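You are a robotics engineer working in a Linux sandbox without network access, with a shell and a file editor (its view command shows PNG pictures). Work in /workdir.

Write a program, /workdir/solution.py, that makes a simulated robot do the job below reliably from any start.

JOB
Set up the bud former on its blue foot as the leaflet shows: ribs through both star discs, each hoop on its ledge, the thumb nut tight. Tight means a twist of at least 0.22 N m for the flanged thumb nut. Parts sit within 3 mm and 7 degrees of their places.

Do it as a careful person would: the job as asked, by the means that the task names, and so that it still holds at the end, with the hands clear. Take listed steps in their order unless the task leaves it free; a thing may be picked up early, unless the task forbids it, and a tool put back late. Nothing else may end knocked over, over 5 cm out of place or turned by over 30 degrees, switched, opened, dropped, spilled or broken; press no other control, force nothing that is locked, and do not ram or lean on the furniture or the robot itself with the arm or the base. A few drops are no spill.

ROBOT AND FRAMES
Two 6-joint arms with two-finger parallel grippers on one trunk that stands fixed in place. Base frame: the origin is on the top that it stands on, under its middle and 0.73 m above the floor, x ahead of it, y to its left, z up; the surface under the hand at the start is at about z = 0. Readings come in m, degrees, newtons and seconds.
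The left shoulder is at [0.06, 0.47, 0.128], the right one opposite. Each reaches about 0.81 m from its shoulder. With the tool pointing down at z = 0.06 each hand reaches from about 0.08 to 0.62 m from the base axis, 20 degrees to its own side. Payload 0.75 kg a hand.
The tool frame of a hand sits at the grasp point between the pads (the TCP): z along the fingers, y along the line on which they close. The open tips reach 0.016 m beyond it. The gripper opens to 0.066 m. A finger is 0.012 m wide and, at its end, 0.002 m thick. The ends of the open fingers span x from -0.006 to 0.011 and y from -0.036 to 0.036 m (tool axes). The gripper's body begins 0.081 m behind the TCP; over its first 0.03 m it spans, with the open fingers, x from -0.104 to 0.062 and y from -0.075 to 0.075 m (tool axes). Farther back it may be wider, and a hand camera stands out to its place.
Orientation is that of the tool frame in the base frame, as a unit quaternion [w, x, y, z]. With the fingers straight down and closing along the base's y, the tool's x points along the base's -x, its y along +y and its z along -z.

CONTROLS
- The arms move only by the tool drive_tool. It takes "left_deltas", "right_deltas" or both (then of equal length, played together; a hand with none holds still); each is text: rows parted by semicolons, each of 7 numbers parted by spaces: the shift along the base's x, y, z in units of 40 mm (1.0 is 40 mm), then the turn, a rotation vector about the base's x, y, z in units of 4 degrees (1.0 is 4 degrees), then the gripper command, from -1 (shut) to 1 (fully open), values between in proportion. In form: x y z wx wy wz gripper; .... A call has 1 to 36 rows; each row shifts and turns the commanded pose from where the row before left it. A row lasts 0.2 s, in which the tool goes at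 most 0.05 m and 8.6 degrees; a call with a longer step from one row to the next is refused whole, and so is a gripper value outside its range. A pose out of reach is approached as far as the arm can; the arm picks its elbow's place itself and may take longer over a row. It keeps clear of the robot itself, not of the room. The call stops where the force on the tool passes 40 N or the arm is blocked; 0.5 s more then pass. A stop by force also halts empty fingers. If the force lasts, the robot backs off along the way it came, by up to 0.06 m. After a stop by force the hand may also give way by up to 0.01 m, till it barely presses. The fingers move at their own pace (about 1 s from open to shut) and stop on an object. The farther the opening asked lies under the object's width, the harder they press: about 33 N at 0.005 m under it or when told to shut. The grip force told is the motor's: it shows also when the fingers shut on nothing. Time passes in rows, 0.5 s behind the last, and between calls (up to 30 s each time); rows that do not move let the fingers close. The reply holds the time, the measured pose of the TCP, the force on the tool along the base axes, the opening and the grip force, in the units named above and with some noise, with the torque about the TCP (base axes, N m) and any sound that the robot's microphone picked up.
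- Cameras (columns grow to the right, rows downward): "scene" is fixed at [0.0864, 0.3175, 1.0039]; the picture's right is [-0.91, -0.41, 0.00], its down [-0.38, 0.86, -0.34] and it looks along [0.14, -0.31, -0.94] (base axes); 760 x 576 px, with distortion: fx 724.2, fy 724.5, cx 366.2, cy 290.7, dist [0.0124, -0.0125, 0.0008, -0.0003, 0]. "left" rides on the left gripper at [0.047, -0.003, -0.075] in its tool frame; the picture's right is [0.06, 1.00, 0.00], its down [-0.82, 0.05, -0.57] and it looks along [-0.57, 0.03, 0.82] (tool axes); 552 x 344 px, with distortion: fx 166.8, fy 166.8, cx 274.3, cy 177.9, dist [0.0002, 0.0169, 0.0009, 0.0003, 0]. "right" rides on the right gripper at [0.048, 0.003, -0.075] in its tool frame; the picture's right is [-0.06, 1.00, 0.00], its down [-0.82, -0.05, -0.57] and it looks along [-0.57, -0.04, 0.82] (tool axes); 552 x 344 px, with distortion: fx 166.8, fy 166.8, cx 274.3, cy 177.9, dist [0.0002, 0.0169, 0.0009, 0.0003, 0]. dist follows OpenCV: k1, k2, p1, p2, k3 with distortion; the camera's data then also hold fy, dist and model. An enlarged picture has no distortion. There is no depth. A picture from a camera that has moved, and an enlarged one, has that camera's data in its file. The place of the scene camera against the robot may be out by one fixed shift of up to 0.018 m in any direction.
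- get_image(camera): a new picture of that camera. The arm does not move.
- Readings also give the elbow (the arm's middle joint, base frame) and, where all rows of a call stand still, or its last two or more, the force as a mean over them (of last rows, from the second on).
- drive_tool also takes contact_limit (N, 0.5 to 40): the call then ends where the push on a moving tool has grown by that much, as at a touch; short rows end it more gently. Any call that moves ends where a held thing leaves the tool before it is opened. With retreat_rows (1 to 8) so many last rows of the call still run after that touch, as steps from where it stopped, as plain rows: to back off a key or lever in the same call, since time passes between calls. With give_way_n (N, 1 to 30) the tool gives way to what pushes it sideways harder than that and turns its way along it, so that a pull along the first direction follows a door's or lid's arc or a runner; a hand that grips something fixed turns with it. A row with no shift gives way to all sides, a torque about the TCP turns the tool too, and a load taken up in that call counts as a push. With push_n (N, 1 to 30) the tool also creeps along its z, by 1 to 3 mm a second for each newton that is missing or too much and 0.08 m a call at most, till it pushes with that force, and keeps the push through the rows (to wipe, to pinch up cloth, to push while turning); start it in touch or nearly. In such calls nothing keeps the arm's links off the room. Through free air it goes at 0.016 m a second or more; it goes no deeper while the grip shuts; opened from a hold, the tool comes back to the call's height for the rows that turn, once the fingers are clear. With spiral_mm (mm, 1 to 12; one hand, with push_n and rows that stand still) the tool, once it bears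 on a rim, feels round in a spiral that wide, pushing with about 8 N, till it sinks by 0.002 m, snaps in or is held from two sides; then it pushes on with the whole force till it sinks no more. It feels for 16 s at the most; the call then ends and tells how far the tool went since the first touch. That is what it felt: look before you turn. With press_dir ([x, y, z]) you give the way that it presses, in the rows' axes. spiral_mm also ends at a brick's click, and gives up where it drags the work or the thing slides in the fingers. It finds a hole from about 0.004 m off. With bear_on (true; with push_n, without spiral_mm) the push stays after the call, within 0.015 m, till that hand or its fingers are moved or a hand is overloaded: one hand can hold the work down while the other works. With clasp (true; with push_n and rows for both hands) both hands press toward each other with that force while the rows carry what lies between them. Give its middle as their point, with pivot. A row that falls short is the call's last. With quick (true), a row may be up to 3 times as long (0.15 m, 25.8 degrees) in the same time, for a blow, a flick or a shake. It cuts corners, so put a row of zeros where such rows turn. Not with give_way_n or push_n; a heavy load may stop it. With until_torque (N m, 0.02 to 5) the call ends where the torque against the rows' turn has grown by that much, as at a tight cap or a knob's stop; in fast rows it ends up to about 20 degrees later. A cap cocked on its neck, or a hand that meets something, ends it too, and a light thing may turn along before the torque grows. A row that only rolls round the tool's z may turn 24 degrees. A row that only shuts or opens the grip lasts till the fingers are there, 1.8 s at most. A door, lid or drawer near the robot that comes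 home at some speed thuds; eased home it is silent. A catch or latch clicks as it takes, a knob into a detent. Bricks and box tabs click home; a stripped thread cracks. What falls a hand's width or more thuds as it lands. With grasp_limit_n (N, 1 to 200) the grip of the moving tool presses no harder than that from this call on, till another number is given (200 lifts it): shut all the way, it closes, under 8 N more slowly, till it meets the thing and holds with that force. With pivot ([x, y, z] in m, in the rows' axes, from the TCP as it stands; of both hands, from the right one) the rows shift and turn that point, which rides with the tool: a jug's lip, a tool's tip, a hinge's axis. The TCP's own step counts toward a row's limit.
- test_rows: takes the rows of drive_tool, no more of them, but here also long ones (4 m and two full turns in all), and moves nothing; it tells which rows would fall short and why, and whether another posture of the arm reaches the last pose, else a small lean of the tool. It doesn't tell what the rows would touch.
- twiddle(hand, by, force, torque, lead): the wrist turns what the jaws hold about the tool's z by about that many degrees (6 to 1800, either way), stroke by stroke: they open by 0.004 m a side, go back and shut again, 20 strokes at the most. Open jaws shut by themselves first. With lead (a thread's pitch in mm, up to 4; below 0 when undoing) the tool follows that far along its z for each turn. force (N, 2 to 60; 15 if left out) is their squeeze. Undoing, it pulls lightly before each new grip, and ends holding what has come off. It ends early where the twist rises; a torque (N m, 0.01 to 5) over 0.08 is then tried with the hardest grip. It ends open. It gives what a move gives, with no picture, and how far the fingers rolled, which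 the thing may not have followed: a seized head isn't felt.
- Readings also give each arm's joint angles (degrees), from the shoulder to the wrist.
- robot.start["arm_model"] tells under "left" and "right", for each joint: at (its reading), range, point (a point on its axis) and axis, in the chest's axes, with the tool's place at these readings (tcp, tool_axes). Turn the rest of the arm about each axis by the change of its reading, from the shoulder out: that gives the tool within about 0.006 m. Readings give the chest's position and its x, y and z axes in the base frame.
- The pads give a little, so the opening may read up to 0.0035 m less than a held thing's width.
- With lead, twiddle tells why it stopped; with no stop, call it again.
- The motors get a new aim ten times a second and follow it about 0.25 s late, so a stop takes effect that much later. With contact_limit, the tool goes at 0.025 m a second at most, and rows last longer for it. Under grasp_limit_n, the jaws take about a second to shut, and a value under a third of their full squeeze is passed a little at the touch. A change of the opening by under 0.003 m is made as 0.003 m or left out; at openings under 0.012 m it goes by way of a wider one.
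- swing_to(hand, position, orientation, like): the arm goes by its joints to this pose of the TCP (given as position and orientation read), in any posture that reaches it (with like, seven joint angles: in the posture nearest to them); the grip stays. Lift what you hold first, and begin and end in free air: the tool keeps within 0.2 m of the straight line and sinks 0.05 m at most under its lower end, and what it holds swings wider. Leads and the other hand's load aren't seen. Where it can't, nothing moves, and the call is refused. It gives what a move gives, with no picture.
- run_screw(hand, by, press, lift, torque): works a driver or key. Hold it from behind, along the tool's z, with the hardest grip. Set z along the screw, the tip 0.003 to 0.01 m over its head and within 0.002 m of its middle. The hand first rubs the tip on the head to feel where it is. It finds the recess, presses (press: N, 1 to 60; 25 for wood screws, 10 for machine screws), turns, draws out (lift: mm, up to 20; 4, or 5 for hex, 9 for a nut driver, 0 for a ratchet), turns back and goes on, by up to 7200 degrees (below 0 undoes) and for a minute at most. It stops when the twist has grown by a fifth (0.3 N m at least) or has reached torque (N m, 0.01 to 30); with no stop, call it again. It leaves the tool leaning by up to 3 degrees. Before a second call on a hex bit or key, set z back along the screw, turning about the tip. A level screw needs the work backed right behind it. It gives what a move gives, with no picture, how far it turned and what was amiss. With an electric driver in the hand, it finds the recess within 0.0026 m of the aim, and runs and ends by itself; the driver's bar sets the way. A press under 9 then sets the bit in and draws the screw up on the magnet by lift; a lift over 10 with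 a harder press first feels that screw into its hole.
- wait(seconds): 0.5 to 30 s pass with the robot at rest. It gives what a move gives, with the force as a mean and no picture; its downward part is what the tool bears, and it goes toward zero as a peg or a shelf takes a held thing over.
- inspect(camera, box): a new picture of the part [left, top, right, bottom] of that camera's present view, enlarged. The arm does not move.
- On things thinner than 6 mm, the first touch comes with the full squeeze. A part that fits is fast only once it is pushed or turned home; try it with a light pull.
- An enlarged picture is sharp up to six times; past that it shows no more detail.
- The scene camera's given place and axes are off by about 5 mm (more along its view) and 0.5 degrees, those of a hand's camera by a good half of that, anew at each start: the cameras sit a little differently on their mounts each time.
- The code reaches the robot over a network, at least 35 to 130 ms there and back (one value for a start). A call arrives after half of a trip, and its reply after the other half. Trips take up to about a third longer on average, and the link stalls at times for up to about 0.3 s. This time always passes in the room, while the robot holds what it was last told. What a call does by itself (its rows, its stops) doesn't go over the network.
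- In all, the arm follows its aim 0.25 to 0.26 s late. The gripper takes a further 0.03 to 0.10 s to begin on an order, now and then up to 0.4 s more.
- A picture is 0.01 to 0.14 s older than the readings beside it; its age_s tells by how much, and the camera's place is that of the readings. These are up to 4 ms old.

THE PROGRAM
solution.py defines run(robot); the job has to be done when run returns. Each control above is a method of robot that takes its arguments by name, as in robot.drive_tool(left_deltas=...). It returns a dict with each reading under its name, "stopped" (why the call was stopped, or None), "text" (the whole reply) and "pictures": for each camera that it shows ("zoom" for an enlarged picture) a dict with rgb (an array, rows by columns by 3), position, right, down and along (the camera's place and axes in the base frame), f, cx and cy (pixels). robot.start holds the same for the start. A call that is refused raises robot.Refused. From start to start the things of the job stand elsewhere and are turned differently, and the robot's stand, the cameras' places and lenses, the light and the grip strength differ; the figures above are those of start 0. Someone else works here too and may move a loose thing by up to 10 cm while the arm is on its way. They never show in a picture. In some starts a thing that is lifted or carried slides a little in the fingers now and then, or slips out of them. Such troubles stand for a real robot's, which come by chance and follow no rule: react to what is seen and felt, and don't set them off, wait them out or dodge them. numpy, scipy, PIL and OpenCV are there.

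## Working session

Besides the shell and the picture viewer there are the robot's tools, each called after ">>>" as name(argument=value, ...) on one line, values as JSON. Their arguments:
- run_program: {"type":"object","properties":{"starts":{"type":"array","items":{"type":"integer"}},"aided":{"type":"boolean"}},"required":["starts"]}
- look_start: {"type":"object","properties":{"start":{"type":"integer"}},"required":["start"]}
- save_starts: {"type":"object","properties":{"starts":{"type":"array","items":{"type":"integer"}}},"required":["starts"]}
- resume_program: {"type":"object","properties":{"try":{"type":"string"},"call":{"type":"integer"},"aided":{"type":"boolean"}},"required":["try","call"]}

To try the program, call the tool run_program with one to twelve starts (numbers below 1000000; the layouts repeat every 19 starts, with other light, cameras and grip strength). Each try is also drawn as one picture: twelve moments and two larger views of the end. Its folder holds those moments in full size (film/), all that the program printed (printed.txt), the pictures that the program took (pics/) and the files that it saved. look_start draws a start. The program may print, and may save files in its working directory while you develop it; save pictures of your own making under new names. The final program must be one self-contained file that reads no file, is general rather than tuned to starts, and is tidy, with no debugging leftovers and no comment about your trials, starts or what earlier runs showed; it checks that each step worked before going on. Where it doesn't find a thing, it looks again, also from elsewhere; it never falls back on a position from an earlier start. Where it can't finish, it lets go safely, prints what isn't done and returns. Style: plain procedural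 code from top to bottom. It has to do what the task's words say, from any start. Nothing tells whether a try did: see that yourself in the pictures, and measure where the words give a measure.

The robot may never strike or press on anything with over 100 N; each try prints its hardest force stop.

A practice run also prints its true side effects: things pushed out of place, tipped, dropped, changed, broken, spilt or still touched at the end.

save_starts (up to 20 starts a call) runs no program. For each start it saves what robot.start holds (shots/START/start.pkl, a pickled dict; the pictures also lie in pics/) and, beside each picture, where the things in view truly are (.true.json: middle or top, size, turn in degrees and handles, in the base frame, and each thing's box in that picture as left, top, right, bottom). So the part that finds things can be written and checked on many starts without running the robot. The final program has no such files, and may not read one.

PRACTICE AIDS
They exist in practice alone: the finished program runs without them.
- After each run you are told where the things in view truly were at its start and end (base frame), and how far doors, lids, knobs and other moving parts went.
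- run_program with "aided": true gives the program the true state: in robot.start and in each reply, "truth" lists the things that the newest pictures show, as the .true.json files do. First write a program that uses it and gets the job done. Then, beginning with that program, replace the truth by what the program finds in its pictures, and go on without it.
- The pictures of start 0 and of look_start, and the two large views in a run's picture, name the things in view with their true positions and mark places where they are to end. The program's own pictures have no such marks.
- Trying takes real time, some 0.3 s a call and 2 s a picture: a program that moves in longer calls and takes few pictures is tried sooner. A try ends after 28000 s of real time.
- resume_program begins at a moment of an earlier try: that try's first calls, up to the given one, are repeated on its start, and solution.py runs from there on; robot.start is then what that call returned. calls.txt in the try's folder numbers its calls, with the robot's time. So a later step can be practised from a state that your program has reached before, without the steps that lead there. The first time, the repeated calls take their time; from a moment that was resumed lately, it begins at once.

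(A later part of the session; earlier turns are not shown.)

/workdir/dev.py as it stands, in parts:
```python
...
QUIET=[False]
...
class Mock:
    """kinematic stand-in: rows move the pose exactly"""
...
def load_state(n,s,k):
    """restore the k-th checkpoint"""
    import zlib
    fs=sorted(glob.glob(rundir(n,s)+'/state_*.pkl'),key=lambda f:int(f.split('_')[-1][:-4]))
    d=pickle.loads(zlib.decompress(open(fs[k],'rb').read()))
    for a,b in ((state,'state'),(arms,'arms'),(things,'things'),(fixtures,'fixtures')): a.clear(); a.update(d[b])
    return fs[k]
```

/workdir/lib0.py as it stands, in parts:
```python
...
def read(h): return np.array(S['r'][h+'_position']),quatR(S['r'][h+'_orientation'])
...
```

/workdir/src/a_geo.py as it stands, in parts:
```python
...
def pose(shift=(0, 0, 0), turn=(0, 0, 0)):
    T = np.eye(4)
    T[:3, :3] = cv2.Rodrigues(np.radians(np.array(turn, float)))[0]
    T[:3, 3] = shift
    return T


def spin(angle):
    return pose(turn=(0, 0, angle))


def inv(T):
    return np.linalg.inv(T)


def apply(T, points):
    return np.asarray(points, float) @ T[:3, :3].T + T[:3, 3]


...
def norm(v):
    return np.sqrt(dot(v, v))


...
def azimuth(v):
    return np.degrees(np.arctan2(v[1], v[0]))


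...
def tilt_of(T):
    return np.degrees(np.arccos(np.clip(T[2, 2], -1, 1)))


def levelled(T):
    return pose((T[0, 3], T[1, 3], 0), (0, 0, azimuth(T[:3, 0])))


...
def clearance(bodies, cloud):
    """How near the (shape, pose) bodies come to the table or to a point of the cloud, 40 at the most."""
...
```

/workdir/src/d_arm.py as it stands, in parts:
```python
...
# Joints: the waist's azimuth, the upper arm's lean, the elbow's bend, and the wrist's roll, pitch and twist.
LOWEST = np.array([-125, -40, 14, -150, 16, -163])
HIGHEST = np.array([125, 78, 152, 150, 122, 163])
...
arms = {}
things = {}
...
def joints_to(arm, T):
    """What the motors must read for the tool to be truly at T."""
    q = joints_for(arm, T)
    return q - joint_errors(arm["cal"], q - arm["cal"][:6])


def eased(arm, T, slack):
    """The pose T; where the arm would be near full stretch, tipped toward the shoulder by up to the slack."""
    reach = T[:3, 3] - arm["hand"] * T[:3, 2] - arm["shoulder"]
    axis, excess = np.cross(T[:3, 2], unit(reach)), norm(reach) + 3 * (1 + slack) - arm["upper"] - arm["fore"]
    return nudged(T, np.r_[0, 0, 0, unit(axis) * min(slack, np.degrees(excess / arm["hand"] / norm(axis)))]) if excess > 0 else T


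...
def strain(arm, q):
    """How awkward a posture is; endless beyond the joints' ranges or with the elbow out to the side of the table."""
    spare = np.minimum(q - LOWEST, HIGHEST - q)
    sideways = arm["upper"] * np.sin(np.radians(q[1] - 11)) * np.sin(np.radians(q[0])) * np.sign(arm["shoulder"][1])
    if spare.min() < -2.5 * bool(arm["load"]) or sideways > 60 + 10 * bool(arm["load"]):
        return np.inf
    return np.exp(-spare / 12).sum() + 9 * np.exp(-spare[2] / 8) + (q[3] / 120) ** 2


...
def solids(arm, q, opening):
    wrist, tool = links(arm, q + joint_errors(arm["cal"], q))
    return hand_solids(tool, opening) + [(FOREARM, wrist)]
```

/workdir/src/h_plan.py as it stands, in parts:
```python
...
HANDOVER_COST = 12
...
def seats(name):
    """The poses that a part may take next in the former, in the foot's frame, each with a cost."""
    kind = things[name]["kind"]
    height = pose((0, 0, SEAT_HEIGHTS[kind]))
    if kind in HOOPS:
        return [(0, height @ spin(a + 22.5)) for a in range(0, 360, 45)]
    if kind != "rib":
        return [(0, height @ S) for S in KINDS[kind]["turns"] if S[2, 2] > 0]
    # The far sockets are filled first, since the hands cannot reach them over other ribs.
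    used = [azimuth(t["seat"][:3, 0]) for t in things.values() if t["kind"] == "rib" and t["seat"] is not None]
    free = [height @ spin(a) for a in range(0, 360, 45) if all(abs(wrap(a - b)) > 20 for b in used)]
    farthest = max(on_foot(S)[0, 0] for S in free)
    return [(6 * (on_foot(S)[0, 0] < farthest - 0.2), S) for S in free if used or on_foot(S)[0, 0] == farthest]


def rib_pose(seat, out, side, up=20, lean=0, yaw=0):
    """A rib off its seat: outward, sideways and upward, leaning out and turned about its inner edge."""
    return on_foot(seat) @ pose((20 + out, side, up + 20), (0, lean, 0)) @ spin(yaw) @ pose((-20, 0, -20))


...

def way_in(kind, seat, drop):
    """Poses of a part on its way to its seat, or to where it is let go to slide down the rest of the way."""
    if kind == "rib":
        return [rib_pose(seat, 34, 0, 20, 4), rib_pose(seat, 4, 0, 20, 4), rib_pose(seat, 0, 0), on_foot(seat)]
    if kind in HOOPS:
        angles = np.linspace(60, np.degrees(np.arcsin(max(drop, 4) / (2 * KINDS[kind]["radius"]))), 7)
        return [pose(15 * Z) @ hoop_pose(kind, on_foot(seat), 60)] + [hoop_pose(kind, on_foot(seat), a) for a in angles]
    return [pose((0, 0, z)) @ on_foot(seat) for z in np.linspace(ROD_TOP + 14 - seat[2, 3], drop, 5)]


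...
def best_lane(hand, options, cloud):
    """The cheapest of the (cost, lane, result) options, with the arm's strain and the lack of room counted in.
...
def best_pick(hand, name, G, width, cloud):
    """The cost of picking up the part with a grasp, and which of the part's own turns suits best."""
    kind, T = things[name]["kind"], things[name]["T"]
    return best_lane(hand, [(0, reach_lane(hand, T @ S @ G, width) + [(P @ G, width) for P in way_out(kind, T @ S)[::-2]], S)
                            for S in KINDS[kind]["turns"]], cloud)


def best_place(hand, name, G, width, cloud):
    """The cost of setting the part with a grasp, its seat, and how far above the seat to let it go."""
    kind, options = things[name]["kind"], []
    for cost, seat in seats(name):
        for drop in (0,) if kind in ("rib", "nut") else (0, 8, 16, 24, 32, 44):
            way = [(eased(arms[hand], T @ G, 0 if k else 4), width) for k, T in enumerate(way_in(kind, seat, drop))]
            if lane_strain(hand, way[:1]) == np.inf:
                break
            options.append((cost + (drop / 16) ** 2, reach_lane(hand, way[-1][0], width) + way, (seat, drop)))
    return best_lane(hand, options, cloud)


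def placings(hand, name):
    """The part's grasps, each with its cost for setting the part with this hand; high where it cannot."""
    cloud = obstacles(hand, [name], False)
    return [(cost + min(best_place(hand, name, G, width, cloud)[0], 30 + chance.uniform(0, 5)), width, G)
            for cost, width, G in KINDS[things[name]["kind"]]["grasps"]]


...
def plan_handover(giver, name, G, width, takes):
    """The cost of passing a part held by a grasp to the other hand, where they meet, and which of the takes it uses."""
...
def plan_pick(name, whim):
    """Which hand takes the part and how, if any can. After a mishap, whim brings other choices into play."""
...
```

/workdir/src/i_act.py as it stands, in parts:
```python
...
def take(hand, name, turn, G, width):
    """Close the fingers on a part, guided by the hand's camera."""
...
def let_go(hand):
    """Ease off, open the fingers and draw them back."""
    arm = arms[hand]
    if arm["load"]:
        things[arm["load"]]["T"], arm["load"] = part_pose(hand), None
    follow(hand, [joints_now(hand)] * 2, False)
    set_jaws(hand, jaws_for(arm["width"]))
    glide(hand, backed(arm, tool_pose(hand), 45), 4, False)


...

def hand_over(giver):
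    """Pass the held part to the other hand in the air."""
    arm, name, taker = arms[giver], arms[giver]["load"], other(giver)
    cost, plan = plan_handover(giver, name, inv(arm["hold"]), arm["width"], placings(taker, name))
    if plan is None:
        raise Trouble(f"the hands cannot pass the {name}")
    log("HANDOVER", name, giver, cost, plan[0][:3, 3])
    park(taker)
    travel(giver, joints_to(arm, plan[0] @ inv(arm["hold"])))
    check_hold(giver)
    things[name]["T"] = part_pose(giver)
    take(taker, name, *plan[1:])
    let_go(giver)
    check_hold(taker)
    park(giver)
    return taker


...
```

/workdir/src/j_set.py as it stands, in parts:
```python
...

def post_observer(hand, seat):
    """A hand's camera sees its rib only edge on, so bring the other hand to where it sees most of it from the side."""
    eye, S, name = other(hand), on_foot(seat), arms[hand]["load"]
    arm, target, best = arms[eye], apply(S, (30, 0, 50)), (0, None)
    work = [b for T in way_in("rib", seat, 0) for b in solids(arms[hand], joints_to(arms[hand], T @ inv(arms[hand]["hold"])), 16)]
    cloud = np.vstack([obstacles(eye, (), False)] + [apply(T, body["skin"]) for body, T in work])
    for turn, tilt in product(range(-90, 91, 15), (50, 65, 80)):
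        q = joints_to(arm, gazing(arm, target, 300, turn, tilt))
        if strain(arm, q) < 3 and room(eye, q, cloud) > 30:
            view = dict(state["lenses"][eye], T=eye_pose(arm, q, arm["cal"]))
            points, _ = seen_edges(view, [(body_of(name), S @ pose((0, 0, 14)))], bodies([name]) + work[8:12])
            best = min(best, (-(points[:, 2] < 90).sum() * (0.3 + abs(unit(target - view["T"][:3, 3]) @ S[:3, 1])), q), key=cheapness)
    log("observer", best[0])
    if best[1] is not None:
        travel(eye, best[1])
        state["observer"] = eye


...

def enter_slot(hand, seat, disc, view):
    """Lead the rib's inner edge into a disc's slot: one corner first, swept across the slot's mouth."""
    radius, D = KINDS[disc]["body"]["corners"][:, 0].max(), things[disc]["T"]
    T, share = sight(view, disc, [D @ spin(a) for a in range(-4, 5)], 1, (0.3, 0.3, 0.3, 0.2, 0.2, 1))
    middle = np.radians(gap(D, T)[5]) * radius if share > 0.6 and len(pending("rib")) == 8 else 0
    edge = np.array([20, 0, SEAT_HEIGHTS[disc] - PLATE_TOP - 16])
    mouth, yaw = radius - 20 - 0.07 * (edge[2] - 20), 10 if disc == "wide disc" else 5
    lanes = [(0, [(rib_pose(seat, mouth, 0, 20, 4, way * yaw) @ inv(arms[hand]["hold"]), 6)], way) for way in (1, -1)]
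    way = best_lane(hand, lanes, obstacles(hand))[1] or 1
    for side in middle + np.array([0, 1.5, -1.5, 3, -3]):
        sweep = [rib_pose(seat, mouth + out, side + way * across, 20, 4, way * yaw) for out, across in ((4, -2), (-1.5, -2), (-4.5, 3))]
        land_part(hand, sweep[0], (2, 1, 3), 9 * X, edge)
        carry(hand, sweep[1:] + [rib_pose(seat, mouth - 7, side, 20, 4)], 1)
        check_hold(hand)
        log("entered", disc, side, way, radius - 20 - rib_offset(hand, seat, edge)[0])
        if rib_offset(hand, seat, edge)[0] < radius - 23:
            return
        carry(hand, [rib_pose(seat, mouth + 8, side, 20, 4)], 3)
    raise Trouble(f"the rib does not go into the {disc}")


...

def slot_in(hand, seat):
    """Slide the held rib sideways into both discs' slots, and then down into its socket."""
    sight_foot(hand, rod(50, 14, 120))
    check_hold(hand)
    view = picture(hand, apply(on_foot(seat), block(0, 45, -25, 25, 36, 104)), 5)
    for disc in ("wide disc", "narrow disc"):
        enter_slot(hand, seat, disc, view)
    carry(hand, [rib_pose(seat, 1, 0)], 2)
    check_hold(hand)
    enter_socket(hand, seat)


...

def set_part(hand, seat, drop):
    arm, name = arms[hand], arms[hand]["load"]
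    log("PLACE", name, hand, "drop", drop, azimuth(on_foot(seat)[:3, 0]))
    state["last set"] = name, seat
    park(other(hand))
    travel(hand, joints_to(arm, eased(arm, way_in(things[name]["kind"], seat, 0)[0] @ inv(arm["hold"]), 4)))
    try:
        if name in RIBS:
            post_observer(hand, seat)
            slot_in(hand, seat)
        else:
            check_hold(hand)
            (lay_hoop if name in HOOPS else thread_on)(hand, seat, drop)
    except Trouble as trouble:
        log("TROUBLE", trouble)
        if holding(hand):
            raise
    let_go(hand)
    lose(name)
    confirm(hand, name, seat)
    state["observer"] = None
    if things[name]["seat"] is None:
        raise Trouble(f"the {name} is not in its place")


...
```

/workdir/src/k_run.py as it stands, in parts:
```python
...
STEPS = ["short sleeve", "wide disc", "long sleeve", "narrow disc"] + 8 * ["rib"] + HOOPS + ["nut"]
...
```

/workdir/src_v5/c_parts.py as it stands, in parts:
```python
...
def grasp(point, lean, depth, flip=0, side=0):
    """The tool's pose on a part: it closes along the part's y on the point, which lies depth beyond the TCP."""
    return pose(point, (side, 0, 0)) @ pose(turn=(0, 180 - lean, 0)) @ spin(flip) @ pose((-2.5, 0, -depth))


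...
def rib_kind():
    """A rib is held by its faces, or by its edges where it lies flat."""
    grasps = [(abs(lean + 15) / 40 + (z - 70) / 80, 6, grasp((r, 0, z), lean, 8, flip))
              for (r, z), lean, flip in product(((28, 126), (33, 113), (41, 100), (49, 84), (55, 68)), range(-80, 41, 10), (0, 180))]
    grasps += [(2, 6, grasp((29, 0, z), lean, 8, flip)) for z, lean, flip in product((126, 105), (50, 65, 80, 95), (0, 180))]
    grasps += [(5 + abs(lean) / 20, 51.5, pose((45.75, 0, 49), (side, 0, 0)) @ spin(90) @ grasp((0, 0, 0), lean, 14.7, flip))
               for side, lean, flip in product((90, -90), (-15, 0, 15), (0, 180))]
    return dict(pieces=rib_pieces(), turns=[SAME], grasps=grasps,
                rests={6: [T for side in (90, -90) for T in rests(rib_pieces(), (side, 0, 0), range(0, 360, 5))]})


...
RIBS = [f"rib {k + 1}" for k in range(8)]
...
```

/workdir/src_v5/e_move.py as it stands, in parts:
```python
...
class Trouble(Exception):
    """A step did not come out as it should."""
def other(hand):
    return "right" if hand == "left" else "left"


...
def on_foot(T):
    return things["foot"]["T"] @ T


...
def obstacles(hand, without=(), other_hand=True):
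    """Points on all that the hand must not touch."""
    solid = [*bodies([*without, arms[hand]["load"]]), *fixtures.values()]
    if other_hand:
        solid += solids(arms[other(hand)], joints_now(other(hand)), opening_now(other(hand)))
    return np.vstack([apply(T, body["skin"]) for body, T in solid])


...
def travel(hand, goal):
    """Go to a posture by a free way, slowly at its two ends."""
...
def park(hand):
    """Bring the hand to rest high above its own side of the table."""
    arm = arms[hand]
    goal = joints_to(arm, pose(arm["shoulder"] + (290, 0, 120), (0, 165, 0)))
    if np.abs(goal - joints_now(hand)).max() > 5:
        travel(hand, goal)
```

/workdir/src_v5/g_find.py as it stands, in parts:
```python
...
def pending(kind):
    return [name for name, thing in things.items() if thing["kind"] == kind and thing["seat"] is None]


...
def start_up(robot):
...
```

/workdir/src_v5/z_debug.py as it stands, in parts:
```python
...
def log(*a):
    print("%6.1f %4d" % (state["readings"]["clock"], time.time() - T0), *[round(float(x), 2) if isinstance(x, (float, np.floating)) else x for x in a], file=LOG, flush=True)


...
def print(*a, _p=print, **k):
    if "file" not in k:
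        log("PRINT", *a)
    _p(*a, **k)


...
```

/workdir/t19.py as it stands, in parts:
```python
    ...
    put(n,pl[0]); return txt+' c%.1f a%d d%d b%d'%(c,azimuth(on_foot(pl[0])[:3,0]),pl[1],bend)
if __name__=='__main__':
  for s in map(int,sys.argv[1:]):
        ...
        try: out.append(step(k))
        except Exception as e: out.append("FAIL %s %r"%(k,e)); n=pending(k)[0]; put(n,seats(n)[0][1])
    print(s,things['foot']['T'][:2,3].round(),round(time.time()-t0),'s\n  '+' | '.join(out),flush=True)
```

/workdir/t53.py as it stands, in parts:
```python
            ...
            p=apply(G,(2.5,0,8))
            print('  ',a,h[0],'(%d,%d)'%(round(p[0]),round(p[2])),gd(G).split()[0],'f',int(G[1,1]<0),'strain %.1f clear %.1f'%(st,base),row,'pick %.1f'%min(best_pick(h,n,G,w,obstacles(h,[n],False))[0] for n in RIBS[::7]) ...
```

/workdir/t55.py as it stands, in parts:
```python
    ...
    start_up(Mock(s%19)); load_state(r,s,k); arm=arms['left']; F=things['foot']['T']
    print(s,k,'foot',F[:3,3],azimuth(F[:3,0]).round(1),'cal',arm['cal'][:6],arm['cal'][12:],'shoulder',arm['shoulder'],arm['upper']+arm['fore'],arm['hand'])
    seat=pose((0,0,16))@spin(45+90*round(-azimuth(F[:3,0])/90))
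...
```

```bash
cd /workdir && cp -r src src_v6 && python3 - <<'E'
import re
def sub(f,a,b):
    s=open(f).read(); assert s.count(a)==1,(f,a,s.count(a)); open(f,'w').write(s.replace(a,b))
sub('src/c_parts.py','''    grasps = [(abs(lean + 15) / 40 + (z - 70) / 80, 6, grasp((r, 0, z), lean, 8, flip))
              for (r, z), lean, flip in product(((28, 126), (33, 113), (41, 100), (49, 84), (55, 68)), range(-80, 41, 10), (0, 180))]
    grasps += [(2, 6, grasp((29, 0, z), lean, 8, flip)) for z, lean, flip in product((126, 105), (50, 65, 80, 95), (0, 180))]
''','''    points = (28, 126), (33, 113), (41, 100), (49, 84), (55, 68), (57, 44)
    grasps = [(abs(lean + 15) / 40 + abs(z - 70) / 80, 6, grasp((r, 0, z), lean, 8, flip))
              for (r, z), lean, flip in product(points, range(-80, 51, 10), (0, 180))]
''')
sub('src/h_plan.py','''        return [rib_pose(seat, 34, 0, 20, 4), rib_pose(seat, 4, 0, 20, 4), rib_pose(seat, 0, 0), on_foot(seat)]''',
'''        return [rib_pose(seat, 34, 0, 20, 4), rib_pose(seat, 20, 0, 20, 4, 6), rib_pose(seat, 20, 0, 20, 4, -6), rib_pose(seat, 0, 0), on_foot(seat)]''')
sub('src/h_plan.py','T @ G, 0 if k else 4)','T @ G, 1 if k else 4)')
E
cat > t56.py <<'E'
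from dev import *
QUIET[0]=True
def put(n,seat): things[n].update(seat=seat,T=things['foot']['T']@seat)
def gd(G): return '%d,L%d,f%d'%(round(apply(G,(2.5,0,8))[2]),round(180-tilt_of(G))*(1 if G[0,2]>=0 else -1),G[1,1]<0)
def step(kind):
    plan=next(filter(None,(plan_pick(n,0) for n in sorted(pending(kind),key=lambda n:-things[n]['T'][0,3]))))
    hand,n,S,G,w=plan; txt='%s%s%s'%(n[-1],hand[0],gd(G))
    for k in range(4):
        c,pl=best_place(hand,n,G,w,obstacles(hand,[n],False))
        if pl: break
        c,p=plan_handover(hand,n,G,w,placings(other(hand),n)); hand=other(hand); G,w=p[2:]; txt+='=>%s'%(gd(G))
    Ts=way_in(kind,*pl)[1:]; arm=arms[hand]; cl=obstacles(hand,[n],False)
    far=max(norm((T@G)[:3,3]-arm['hand']*(T@G)[:3,2]-arm['shoulder']) for T in Ts)
    cle=min(clearance(solids(arm,joints_to(arm,T@G),6),cl) for T in Ts)
    put(n,pl[0]); return '%d:'%(round(azimuth(on_foot(pl[0])[:3,0])/45)*45)+txt+' c%.0f r%d k%.0f'%(c,far,cle)
if __name__=='__main__':
  for a in sys.argv[1:]:
    r,s,*d=map(int,a.split(',')); start_up(Mock(s%19)); load_state(r,s,0); t0=time.time()
    things['foot']['T']=pose((d+[0,0,0])[:3])@levelled(things['foot']['T'])
    for n in STEPS[:4]: put(n,seats(n)[0][1])
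    out=[]
    for k in STEPS[4:12]:
        try: out.append(step(k))
        except Exception as e: out.append("FAIL %s %r"%(k,e)); n=pending(k)[0]; put(n,seats(n)[0][1])
    print(a,s%19,things['foot']['T'][:2,3].round(),round(time.time()-t0),'s  '+' | '.join(out),flush=True)
E
(python3 t56.py 29,149 29,136 29,149,3,-2 > v/o1.txt 2>&1 &  python3 t56.py 29,151 29,142 29,151,3,-2 > v/o2.txt 2>&1; wait); cat v/o1.txt v/o2.txt
```

```text
29,149 16 [372. -33.] 34 s  0:8l126,L50,f1 c5 r587 k1 | -45:7r84,L-50,f1 c2 r578 k6 | 90:6l84,L-10,f0 c7 r555 k9 | 180:5r126,L-50,f1 c6 r492 k10 | 135:4l84,L-20,f1 c7 r513 k8 | -90:3r84,L-30,f1 c7 r456 k7 | -135:2r68,L-30,f1 c7 r414 k16 | FAIL rib TypeError('Value after * must be an iterable, not NoneType')
29,136 3 [372. -28.] 16 s  0:8l126,L50,f0 c5 r587 k2 | -45:7r68,L-30,f1 c1 r576 k16 | -180:6r68,L-30,f1 c6 r493 k16 | -90:5r68,L-40,f1 c6 r426 k16 | 90:4l68,L-20,f0 c6 r511 k16 | -135:3r68,L-30,f1 c6 r417 k16 | 135:2l68,L-30,f0 c7 r459 k17 | 45:1l44,L-30,f0 c9 r601 k6
29,149,3,-2 16 [375. -35.] 25 s  0:8l113,L50,f0 c6 r590 k1 | -45:7r84,L-50,f1 c2 r580 k6 | 90:6l84,L-10,f0 c7 r558 k9 | 180:5r126,L-50,f1 c6 r490 k10 | 135:4l84,L-20,f1 c7 r516 k8 | -90:3r84,L-30,f1 c7 r457 k7 | -135:2r68,L-30,f1 c7 r414 k16 | FAIL rib TypeError('Value after * must be an iterable, not NoneType')
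29,151 18 [380. -28.] 55 s  0:8l126,L50,f0 c5 r589 k2 | -45:7l126,L40,f0=>68,L-30,f0 c2 r581 k17 | 90:6l84,L-10,f0 c7 r556 k8 | 135:5l84,L-20,f1 c6 r513 k8 | 180:4l84,L-20,f1 c7 r569 k8 | -90:3r126,L-50,f1 c8 r443 k6 | -135:2r68,L-30,f1 c6 r422 k16 | FAIL rib TypeError('Value after * must be an iterable, not NoneType')
29,142 9 [371. -32.] 30 s  0:8l126,L50,f1 c5 r587 k1 | -45:7r84,L-30,f1 c1 r574 k7 | 180:6r84,L-30,f1 c7 r498 k7 | -90:5r68,L-30,f1 c6 r447 k16 | 90:4l68,L-20,f0 c6 r516 k16 | -135:3r68,L-30,f1 c6 r414 k16 | 135:2l68,L-30,f1 c6 r466 k16 | FAIL rib TypeError('Value after * must be an iterable, not NoneType')
29,151,3,-2 18 [383. -30.] 56 s  0:8l126,L50,f1 c6 r590 k1 | -45:7l126,L30,f1=>68,L-30,f0 c2 r583 k17 | 90:6l84,L-10,f0 c7 r559 k9 | 135:5l84,L-20,f1 c6 r516 k8 | 180:4l84,L-20,f1 c7 r571 k8 | -90:3r84,L-40,f1 c7 r441 k7 | -135:2r68,L-30,f1 c6 r422 k16 | FAIL rib TypeError('Value after * must be an iterable, not NoneType')
```

```bash
cd /workdir && cat > t57.py <<'E'
from t56 import *
for a in sys.argv[1:]:
    r,s,k=map(int,a.split(',')); start_up(Mock(s%19)); load_state(r,s,0); things['foot']['T']=levelled(things['foot']['T'])
    for n in STEPS[:4]: put(n,seats(n)[0][1])
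    for n,b in list(zip(RIBS[::-1],(0,-45,90,-90,135,-135,180)))[:k]: put(n,pose((0,0,16))@spin(b))
    n=RIBS[7-k]; seat=pose((0,0,16))@spin(45); arm=arms['left']; cl=obstacles('left',[n],False); print(a,things['foot']['T'][:2,3])
    rows=[]
    for p,l,f in product(((28,126),(49,84),(55,68),(42,60),(57,44),(45,40)),range(-70,1,10),(0,180)):
        G=grasp((p[0],0,p[1]),l,8,f)
        Ts=[T@G for T in (rib_pose(seat,34,0,20,4),rib_pose(seat,22,0,20,4,10),rib_pose(seat,22,0,20,4),rib_pose(seat,22,0,20,4,-10),rib_pose(seat,0,0),on_foot(seat))]
        R=[norm(T[:3,3]-arm['hand']*T[:3,2]-arm['shoulder']) for T in Ts]; qs=[joints_to(arm,T) for T in Ts]
        C=[clearance(solids(arm,q,6),cl) for q in qs]
        if min(C[2],C[4],C[5])>1 and abs(qs[0][5])<163: rows.append((max(R[2],R[4]),'%s L%d f%d'%(p,l,f>0),[int(x) for x in R],[int(x) for x in C],'pitch',int(qs[0][4]),'pick %.1f'%best_pick('left',n,G,6,cl)[0]))
    for r_ in sorted(rows)[:7]: print('   ',*r_[1:])
E
python3 t57.py 29,149,2 29,149,4 29,149,7 29,151,2 29,151,4
```

```text
29,149,2 [371.97 -32.66]
    (42, 60) L-60 f1 [596, 558, 593, 626, 589, 587] [18, 0, 14, 15, 5, 2] pitch 102 pick inf
    (57, 44) L-40 f1 [595, 564, 593, 621, 591, 587] [14, 0, 13, 12, 9, 2] pitch 98 pick inf
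    (57, 44) L-40 f0 [595, 564, 593, 622, 591, 587] [14, 0, 13, 12, 9, 2] pitch 99 pick inf
    (42, 60) L-50 f0 [595, 562, 593, 624, 590, 587] [16, 0, 14, 12, 7, 2] pitch 100 pick inf
    (42, 60) L-50 f1 [595, 562, 593, 623, 590, 587] [16, 0, 14, 12, 7, 2] pitch 100 pick inf
    (57, 44) L-30 f0 [595, 569, 593, 617, 592, 588] [14, 0, 11, 14, 10, 3] pitch 97 pick inf
    (57, 44) L-50 f1 [596, 560, 593, 626, 590, 587] [16, 0, 14, 11, 9, 3] pitch 100 pick inf
29,149,4 [371.97 -32.66]
    (42, 60) L-60 f1 [596, 558, 593, 626, 589, 587] [22, 25, 25, 14, 9, 6] pitch 102 pick inf
    (57, 44) L-40 f1 [595, 564, 593, 621, 591, 587] [39, 29, 31, 25, 17, 5] pitch 98 pick inf
    (57, 44) L-40 f0 [595, 564, 593, 622, 591, 587] [28, 25, 27, 24, 17, 5] pitch 99 pick inf
    (42, 60) L-50 f0 [595, 562, 593, 624, 590, 587] [16, 17, 17, 15, 10, 5] pitch 100 pick inf
    (42, 60) L-50 f1 [595, 562, 593, 623, 590, 587] [30, 24, 25, 17, 8, 5] pitch 100 pick inf
    (57, 44) L-30 f0 [595, 569, 593, 617, 592, 588] [34, 27, 28, 24, 16, 6] pitch 97 pick inf
    (57, 44) L-50 f1 [596, 560, 593, 626, 590, 587] [33, 28, 31, 22, 16, 5] pitch 100 pick inf
29,149,7 [371.97 -32.66]
    (42, 60) L-60 f1 [596, 558, 593, 626, 589, 587] [22, 25, 25, 14, 9, 6] pitch 102 pick inf
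    (57, 44) L-40 f1 [595, 564, 593, 621, 591, 587] [39, 29, 31, 25, 17, 5] pitch 98 pick inf
    (57, 44) L-40 f0 [595, 564, 593, 622, 591, 587] [28, 25, 27, 24, 17, 5] pitch 99 pick inf
    (42, 60) L-50 f0 [595, 562, 593, 624, 590, 587] [16, 17, 17, 15, 10, 5] pitch 100 pick inf
    (42, 60) L-50 f1 [595, 562, 593, 623, 590, 587] [30, 24, 25, 17, 8, 5] pitch 100 pick inf
    (57, 44) L-30 f0 [595, 569, 593, 617, 592, 588] [34, 27, 28, 24, 16, 6] pitch 97 pick 1.5
    (57, 44) L-50 f1 [596, 560, 593, 626, 590, 587] [33, 28, 31, 22, 16, 5] pitch 100 pick inf
29,151,2 [380.02 -27.72]
    (57, 44) L-40 f1 [598, 567, 595, 624, 593, 589] [10, -8, 7, 8, 6, 2] pitch 100 pick inf
    (57, 44) L-40 f0 [598, 566, 595, 624, 593, 589] [10, -8, 7, 8, 5, 2] pitch 100 pick inf
    (57, 44) L-30 f0 [597, 571, 595, 619, 594, 590] [10, -2, 9, 12, 11, 6] pitch 99 pick inf
    (42, 60) L-50 f0 [598, 564, 596, 626, 592, 589] [10, -9, 7, 7, 7, 2] pitch 102 pick inf
    (57, 44) L-30 f1 [597, 572, 596, 619, 595, 590] [10, 0, 9, 12, 15, 6] pitch 99 pick inf
    (42, 60) L-50 f1 [598, 565, 596, 625, 592, 589] [10, -7, 7, 7, 8, 4] pitch 102 pick inf
    (42, 60) L-40 f0 [598, 569, 596, 622, 594, 590] [10, 0, 9, 10, 9, 5] pitch 101 pick inf
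29,151,4 [380.02 -27.72]
    (57, 44) L-40 f1 [598, 567, 595, 624, 593, 589] [39, 29, 31, 24, 17, 5] pitch 100 pick inf
    (57, 44) L-40 f0 [598, 566, 595, 624, 593, 589] [21, 21, 21, 23, 17, 5] pitch 100 pick inf
    (57, 44) L-30 f0 [597, 571, 595, 619, 594, 590] [34, 27, 28, 23, 16, 6] pitch 99 pick inf
    (42, 60) L-60 f1 [598, 561, 596, 629, 591, 589] [22, 25, 25, 12, 9, 6] pitch 103 pick inf
    (42, 60) L-50 f0 [598, 564, 596, 626, 592, 589] [17, 17, 17, 14, 10, 5] pitch 102 pick inf
    (57, 44) L-30 f1 [597, 572, 596, 619, 595, 590] [37, 27, 28, 23, 16, 6] pitch 99 pick inf
    (42, 60) L-50 f1 [598, 565, 596, 625, 592, 589] [30, 24, 25, 15, 8, 5] pitch 102 pick inf
```

```bash
cd /workdir && python3 - <<'E'
def sub(f,a,b):
    s=open(f).read(); assert s.count(a)==1,(f,a,s.count(a)); open(f,'w').write(s.replace(a,b))
sub('src/h_plan.py','''def way_in(kind, seat, drop):
    """Poses of a part on its way to its seat, or to where it is let go to slide down the rest of the way."""''',
'''def way_in(kind, seat, drop, yaw=0):
    """Poses of a part on its way to its seat, or to where it is let go to slide down the rest of the way."""''')
sub('src/h_plan.py','rib_pose(seat, 20, 0, 20, 4, 6), rib_pose(seat, 20, 0, 20, 4, -6), rib_pose(seat, 0, 0)','rib_pose(seat, 22, -yaw / 5, 20, 4, yaw), rib_pose(seat, 0, 0)')
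sub('src/h_plan.py','''    """The cost of setting the part with a grasp, its seat, and how far above the seat to let it go."""
    kind, options = things[name]["kind"], []
    for cost, seat in seats(name):
        for drop in (0,) if kind in ("rib", "nut") else (0, 8, 16, 24, 32, 44):
            way = [(eased(arms[hand], T @ G, 1 if k else 4), width) for k, T in enumerate(way_in(kind, seat, drop))]
''','''    """The cost of setting the part with a grasp, its seat, how far above that to let it go, and how to turn a rib."""
    kind, options = things[name]["kind"], []
    manners = {"rib": [(0, 10), (0, -10)], "nut": [(0, 0)]}.get(kind, [(drop, 0) for drop in (0, 8, 16, 24, 32, 44)])
    for cost, seat in seats(name):
        for drop, yaw in manners:
            way = [(eased(arms[hand], T @ G, 1 if k else 4), width) for k, T in enumerate(way_in(kind, seat, drop, yaw))]
''')
sub('src/h_plan.py','way, (seat, drop)))','way, (seat, drop, yaw)))')
sub('src/h_plan.py','[(6 * (on_foot(S)[0, 0] < farthest - 0.2), S)','[(20 * (on_foot(S)[0, 0] < farthest - 0.2), S)')
E
grep -n "30 +" src/*.py; t=$(grep "PLACE rib" runs/029_start140/log.txt | head -1 | awk '{print int($1)}'); ./lg.sh 29 140 $t $((t+86)) | cut -c1-100; grep " pic " runs/029_start140/log.txt | awk -v t=$t '$1>t && $1<t+86' | awk '{printf "%s:%s:%s ", $4, int($1), $5} END {print ""}'
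```

```text
src/c_parts.py:95:    grasps = [(abs(lean) / 30 + abs(side) / 20 + (depth > 12) * 3, 4, grasp((0, radius, 0), lean, depth, flip, side))
src/f_look.py:68:        options.append((strain(arm, q) + 8 * (far - 1) + abs(a) / 30 + abs(b) / 15, q))
src/h_plan.py:117:    return [(cost + min(best_place(hand, name, G, width, cloud)[0], 30 + chance.uniform(0, 5)), width, G)
424 hold 0 0.9 [-0.0 0.2 -0.5 -0.5 0.1 -0.8] 5.2
424 PLACE rib 8 left drop 0 0.37
434 observer -159.19
441 foot 0.8 [-0.9 -1.2 -0.3 0.0 -0.1 -0.0]
441 foot 0.7 [0.1 0.8 -0.4 0.2 0.2 -0.1]
441 hold 0 0.8 [1.5 -0.2 -2.9 0.3 -0.1 -0.0] 5.2
444 land [1.7 -0.7 -0.4] [-0.0 0.1 -0.0]
449 foot 0.7 [-0.2 1.2 -0.5 0.3 0.3 0.5]
449 hold 0 0.7 [0.4 0.0 -0.2 0. -3.2 -0.5] 5.2
449 hold 6 0.7 [0.4 0.0 -0.2 0.0 -3.3 -0.5] 5.2
449 entered wide disc 0.0 -1 -0.25
453 land [1.4 0.7 1.2] [0.1 -0.0 0.0]
458 foot 0.6 [0.3 0.2 -0.3 0.3 0.2 0.5]
458 hold 0 0.8 [-0.1 -0.0 -0.3 -0.1 -2.1 0.3] 5.2
458 entered wide disc 1.5 -1 -0.01
462 land [0.3 0.3 -0.4] [0.0 0.1 0.2]
467 foot 0.7 [0.5 -0.5 -0.8 0.2 0.2 -0.8]
467 hold 0 0.8 [-0.7 -0.0 -0.5 -0.3 -0.0 0.6] 5.2
467 entered wide disc -1.5 -1 7.05
469 land [-0.5 -1.2 -0.7] [-0.1 -0.0 0.0]
473 land [-1.7 0.2 -0.4] [-0.1 -0.0 0.2]
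478 foot 0.5 [0.1 0.7 -0.6 0.2 0.3 -0.]
478 hold 0 0.7 [1.0 -0.1 0.4 1.3 -2.1 -0.8] 5.2
478 hold 6 0.7 [1.0 -0.1 0.4 1.3 -2.1 -0.8] 5.2
478 entered narrow disc 1.1 -1 0.14
481 land [1.0 0.2 -0.5] [-0.5 0.2 0.4]
486 foot 0.5 [-0.4 0.6 -0.6 0.3 0.0 0.1]
486 hold 0 0.7 [-0.5 0.1 0.6 -0.3 -3.9 -1.1] 5.2
486 hold 6 0.7 [-0.5 0.1 0.6 -0.2 -3.9 -1.1] 5.2
486 entered narrow disc 2.6 -1 -0.31
490 land [-0.1 0.0 1.7] [-0.2 0.0 0.1]
495 foot 0.6 [2.4 -0.7 -0.0 0.2 0.0 1.0]
495 hold 0 0.8 [1.5 0.0 -0.6 -0.9 -3.4 1.4] 5.2
495 entered narrow disc -0.3 -1 5.92
497 foot 0.7 [0.5 -0.1 -0.5 0.3 0.3 -0.4]
497 hold 0 0.7 [-1.4 0.0 -0.7 0.0 -0.6 -0.3] 5.2
497 hold 6 0.7 [-1.3 0.0 -0.6 -0.1 -0.5 -0.3] 5.2
501 foot 0.7 [0.2 -0.1 -0.8 0.2 0.3 -0.3]
501 hold 0 0.8 [0.1 0.0 0.0 -0.0 -0.0 0.1] 5.2
501 hop 0 0.0 0.0 [0.1 -0.3 4.9]
509 foot 0.9 [-0.1 0.4 -0.4 0.3 0.2 -0.2]
509 foot 0.7 [0.4 -0.7 -0.2 -0.0 0.1 -0.2]
509 SET rib 8 0.8 [0.0 -0.0 1.1 0.1 0.1 -0.4]
509 PLAN rib 7 4.3 ('right', 6, 60, array([63.18, 0. , 69.8]))
63:424:sight 64:441:foot 65:441:foot 66:441:sight 67:441:sight 68:449:foot 69:449:sight 70:449:sight 71:458:foot 72:458:sight 73:467:foot 74:467:sight 75:467:sight 76:478:foot 77:478:sight 78:478:sight 79:486:foot 80:486:sight 81:486:sight 82:495:foot 83:495:sight 84:497:foot 85:497:sight 86:497:sight 87:501:foot 88:501:sight 89:509:foot 90:509:foot 91:509:sight 
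```

```bash
cd /workdir && python3 - <<'E'
def sub(f,a,b):
    s=open(f).read(); assert s.count(a)==1,(f,a,s.count(a)); open(f,'w').write(s.replace(a,b))
sub('src/h_plan.py','''    return [(20 * (on_foot(S)[0, 0] < farthest - 0.2), S) for S in free if used or on_foot(S)[0, 0] == farthest]''',
'''    delay = 20 if farthest > 0.5 else 5
    return [(delay * (on_foot(S)[0, 0] < farthest - 0.2), S) for S in free if used or on_foot(S)[0, 0] == farthest]''')
sub('src/j_set.py','def enter_slot(hand, seat, disc, view):','def enter_slot(hand, seat, disc, view, yaw):')
sub('src/j_set.py','''    mouth, yaw = radius - 20 - 0.07 * (edge[2] - 20), 10 if disc == "wide disc" else 5
    lanes = [(0, [(rib_pose(seat, mouth, 0, 20, 4, way * yaw) @ inv(arms[hand]["hold"]), 6)], way) for way in (1, -1)]
    way = best_lane(hand, lanes, obstacles(hand))[1] or 1
''','''    mouth, way = radius - 20 - 0.07 * (edge[2] - 20), np.sign(yaw)
''')
sub('src/j_set.py','20, 4, way * yaw) for out','20, 4, yaw) for out')
sub('src/j_set.py','def slot_in(hand, seat):','def slot_in(hand, seat, yaw):')
sub('src/j_set.py','''    for disc in ("wide disc", "narrow disc"):
        enter_slot(hand, seat, disc, view)
''','''    enter_slot(hand, seat, "wide disc", view, yaw)
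    enter_slot(hand, seat, "narrow disc", view, yaw / 2)
''')
sub('src/j_set.py','def set_part(hand, seat, drop):','def set_part(hand, seat, drop, yaw):')
sub('src/j_set.py','slot_in(hand, seat)\n','slot_in(hand, seat, yaw)\n')
sub('src/j_set.py','def post_observer(hand, seat):','def post_observer(hand, seat, yaw):')
sub('src/j_set.py','way_in("rib", seat, 0) for b','way_in("rib", seat, 0, yaw) for b')
sub('src/j_set.py','post_observer(hand, seat)\n','post_observer(hand, seat, yaw)\n')
E
(python3 t56.py 29,149 29,136 29,149,3,-2 > v/o1.txt 2>&1 &  python3 t56.py 29,151 29,142 29,151,3,-2 > v/o2.txt 2>&1; wait); cat v/o1.txt v/o2.txt
```

```text
29,149 16 [372. -33.] 52 s  0:8l126,L50,f0 c4 r559 k2 | -45:7r84,L-50,f1 c1 r555 k6 | 90:6l84,L-10,f0 c21 r555 k9 | 180:5r126,L-50,f1 c20 r487 k10 | 135:4l84,L-20,f1 c21 r513 k8 | 45:3l68,L-20,f1 c9 r602 k10 | -90:2r68,L-30,f1 c0 r446 k16 | -135:1r68,L-20,f1 c0 r450 k10
29,136 3 [372. -28.] 21 s  0:8l126,L50,f0 c4 r557 k2 | -45:7r68,L-30,f1 c1 r560 k16 | 45:6l68,L-30,f1 c4 r593 k16 | -90:5r68,L-30,f0 c0 r447 k17 | 90:4l68,L-20,f0 c0 r511 k15 | -135:3r68,L-30,f1 c0 r417 k16 | 135:2l68,L-30,f0 c1 r459 k17 | -180:1r68,L-20,f1 c0 r509 k10
29,149,3,-2 16 [375. -35.] 59 s  0:8l126,L50,f0 c4 r562 k2 | -45:7r84,L-50,f1 c1 r556 k6 | 90:6l84,L-10,f0 c21 r558 k9 | 180:5r126,L-50,f1 c20 r486 k10 | 135:4l84,L-20,f1 c21 r516 k8 | -90:3r84,L-30,f1 c21 r457 k7 | 45:2l44,L-30,f1 c6 r596 k6 | -135:1r68,L-20,f1 c0 r450 k10
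29,151 18 [380. -28.] 56 s  0:8l126,L50,f0 c4 r558 k2 | -45:7l126,L30,f0=>68,L-40,f0 c1 r564 k17 | 45:6l68,L-20,f1 c9 r603 k10 | 90:5l84,L-10,f0 c1 r556 k8 | -90:4r126,L-50,f1 c2 r443 k6 | 135:3l84,L-20,f1 c0 r513 k8 | -135:2r84,L-40,f1 c1 r399 k7 | 180:1l68,L-20,f0 c1 r560 k15
29,142 9 [371. -32.] 19 s  0:8l126,L50,f0 c4 r559 k2 | -45:7r84,L-30,f1 c1 r559 k7 | 45:6l68,L-20,f1 c9 r601 k10 | -90:5r68,L-30,f0 c0 r443 k17 | 90:4l68,L-20,f0 c0 r516 k15 | -135:3r68,L-30,f1 c0 r414 k16 | 135:2l68,L-20,f0 c1 r496 k15 | 180:1r68,L-20,f1 c0 r507 k10
29,151,3,-2 18 [383. -30.] 69 s  0:8l126,L50,f0 c4 r561 k2 | -45:7l126,L30,f0=>68,L-40,f0 c1 r565 k17 | 90:6l84,L-10,f0 c21 r559 k9 | 135:5l84,L-20,f1 c20 r516 k8 | 45:4l68,L-30,f1 c10 r604 k16 | -90:3r84,L-40,f1 c1 r441 k7 | -135:2r84,L-40,f1 c1 r399 k7 | 180:1l68,L-20,f0 c1 r563 k15
```

```bash
cd /workdir && python3 - <<'E'
def sub(f,a,b):
    s=open(f).read(); assert s.count(a)==1,(f,a,s.count(a)); open(f,'w').write(s.replace(a,b))
sub('src/h_plan.py','T @ G, 1 if k else 4)','T @ G, 0 if k else 4)')
sub('src/d_arm.py','[-125, -40, 14, -150, 16, -163]','[-125, -40, 8, -150, 16, -163]')
sub('src/d_arm.py','9 * np.exp(-spare[2] / 8)','32 * np.exp(-spare[2] / 6)')
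E
grep -n "LOWEST\|\[2\] > 18" src/*.py | cut -c1-140
(python3 t56.py 29,149 29,136 29,149,3,-2 > v/o1.txt 2>&1 &  python3 t56.py 29,151 29,142 29,151,3,-2 > v/o2.txt 2>&1; wait); cat v/o1.txt v/o2.txt
```

```text
src/d_arm.py:6:LOWEST = np.array([-125, -40, 8, -150, 16, -163])
src/d_arm.py:96:    spare = np.minimum(q - LOWEST, HIGHEST - q)
src/e_move.py:172:    return np.clip(high, LOWEST + 1, HIGHEST - 1)
src/e_move.py:183:        return (strain(arm, np.clip(q, LOWEST, HIGHEST)) < np.inf or np.abs(q - start).max() < 8) and room(hand, q, cloud)
src/j_set.py:207:        if joints_to(arm, T)[2] > 18:
29,149 16 [372. -33.] 62 s  0:8l126,L50,f0 c3 r559 k2 | -45:7r84,L-50,f1 c1 r555 k6 | 90:6l84,L-10,f0 c21 r555 k9 | 180:5r126,L-50,f1 c20 r500 k10 | 135:4l84,L-20,f1 c21 r513 k8 | 45:3l68,L-20,f1 c19 r602 k10 | -90:2r68,L-30,f1 c0 r446 k16 | -135:1r68,L-20,f1 c0 r450 k10
29,136 3 [372. -28.] 21 s  0:8l126,L50,f0 c3 r557 k2 | -45:7r68,L-30,f1 c1 r560 k16 | 45:6l68,L-30,f1 c4 r593 k16 | -90:5r68,L-30,f0 c0 r447 k17 | 90:4l68,L-20,f0 c0 r511 k15 | -135:3r68,L-30,f1 c0 r417 k16 | 135:2l68,L-30,f0 c1 r459 k17 | -180:1r68,L-20,f1 c0 r509 k10
29,149,3,-2 16 [375. -35.] 58 s  0:8l126,L50,f0 c4 r562 k2 | -45:7r84,L-50,f1 c1 r556 k6 | 90:6l84,L-10,f0 c21 r558 k9 | 180:5r126,L-50,f1 c20 r499 k10 | 135:4l84,L-20,f1 c21 r516 k8 | -90:3r84,L-30,f1 c21 r457 k7 | 45:2l44,L-30,f1 c6 r596 k6 | -135:1r68,L-20,f1 c0 r450 k10
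29,151 18 [380. -28.] 56 s  0:8l126,L50,f0 c3 r558 k2 | -90:7l126,L30,f0 c40 r599 k3 | -45:6l126,L30,f0=>68,L-40,f0 c1 r564 k17 | 45:5l44,L-30,f1 c5 r595 k6 | 90:4l84,L-20,f1 c0 r531 k8 | 135:3l84,L-20,f1 c0 r513 k8 | -135:2r68,L-30,f1 c0 r422 k16 | 180:1l68,L-20,f0 c0 r559 k15
29,142 9 [371. -32.] 34 s  0:8l126,L50,f0 c3 r559 k2 | -45:7r84,L-30,f1 c1 r559 k7 | 45:6l68,L-20,f1 c14 r601 k10 | -90:5r68,L-30,f0 c0 r443 k17 | 90:4l68,L-20,f0 c0 r516 k15 | -135:3r68,L-30,f1 c0 r414 k16 | 135:2l68,L-20,f0 c1 r496 k15 | 180:1r68,L-20,f1 c0 r507 k10
29,151,3,-2 18 [383. -30.] 79 s  0:8l126,L50,f0 c4 r561 k2 | -45:7l126,L10,f1=>68,L-40,f0 c1 r565 k17 | 90:6l84,L-10,f0 c21 r559 k9 | 135:5l84,L-20,f1 c20 r516 k8 | 180:4l84,L-20,f1 c21 r571 k8 | 45:3l44,L-30,f1 c8 r598 k6 | -90:2r68,L-40,f1 c0 r432 k16 | -135:1r68,L-30,f1 c0 r422 k16
```

```bash
cd /workdir && python3 - <<'E'
def sub(f,a,b):
    s=open(f).read(); assert s.count(a)==1,(f,a,s.count(a)); open(f,'w').write(s.replace(a,b))
sub('src/k_run.py','''        arm = arms[hand]
        placing = best_place(hand, arm["load"], inv(arm["hold"]), arm["width"], obstacles(hand, (), False))[1]
        if placing:
            return set_part(hand, *placing)
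        hand = hand_over(hand)
''','''        held = hand, arms[hand]["load"], inv(arms[hand]["hold"]), arms[hand]["width"]
        cost, placing = best_place(*held, obstacles(hand, (), False))
        passing, plan = plan_handover(*held, placings(other(hand), held[1])) if cost > HANDOVER_COST + 3 else (np.inf, None)
        if placing and cost < HANDOVER_COST + passing:
            return set_part(hand, *placing)
        if plan is None:
            break
        hand = hand_over(hand, *plan)
''')
sub('src/i_act.py','''def hand_over(giver):
    """Pass the held part to the other hand in the air."""
    arm, name, taker = arms[giver], arms[giver]["load"], other(giver)
    cost, plan = plan_handover(giver, name, inv(arm["hold"]), arm["width"], placings(taker, name))
    if plan is None:
        raise Trouble(f"the hands cannot pass the {name}")
    log("HANDOVER", name, giver, cost, plan[0][:3, 3])
    park(taker)
    travel(giver, joints_to(arm, plan[0] @ inv(arm["hold"])))
''','''def hand_over(giver, meeting, turn, G, width):
    """Pass the held part to the other hand in the air."""
    arm, name, taker = arms[giver], arms[giver]["load"], other(giver)
    log("HANDOVER", name, giver, meeting[:3, 3])
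    park(taker)
    travel(giver, joints_to(arm, meeting @ inv(arm["hold"])))
''')
sub('src/i_act.py','take(taker, name, *plan[1:])','take(taker, name, turn, G, width)')
sub('t56.py','''        if pl: break
        c,p=plan_handover(hand,n,G,w,placings(other(hand),n)); hand''','''        c2,p=plan_handover(hand,n,G,w,placings(other(hand),n)) if c>15 else (np.inf,None)
        if pl and c<12+c2: break
        hand''')
E
python3 sv.py 29 151 3 0.9 96 97 99n 101 102 103n
```

```text
(no output)
```

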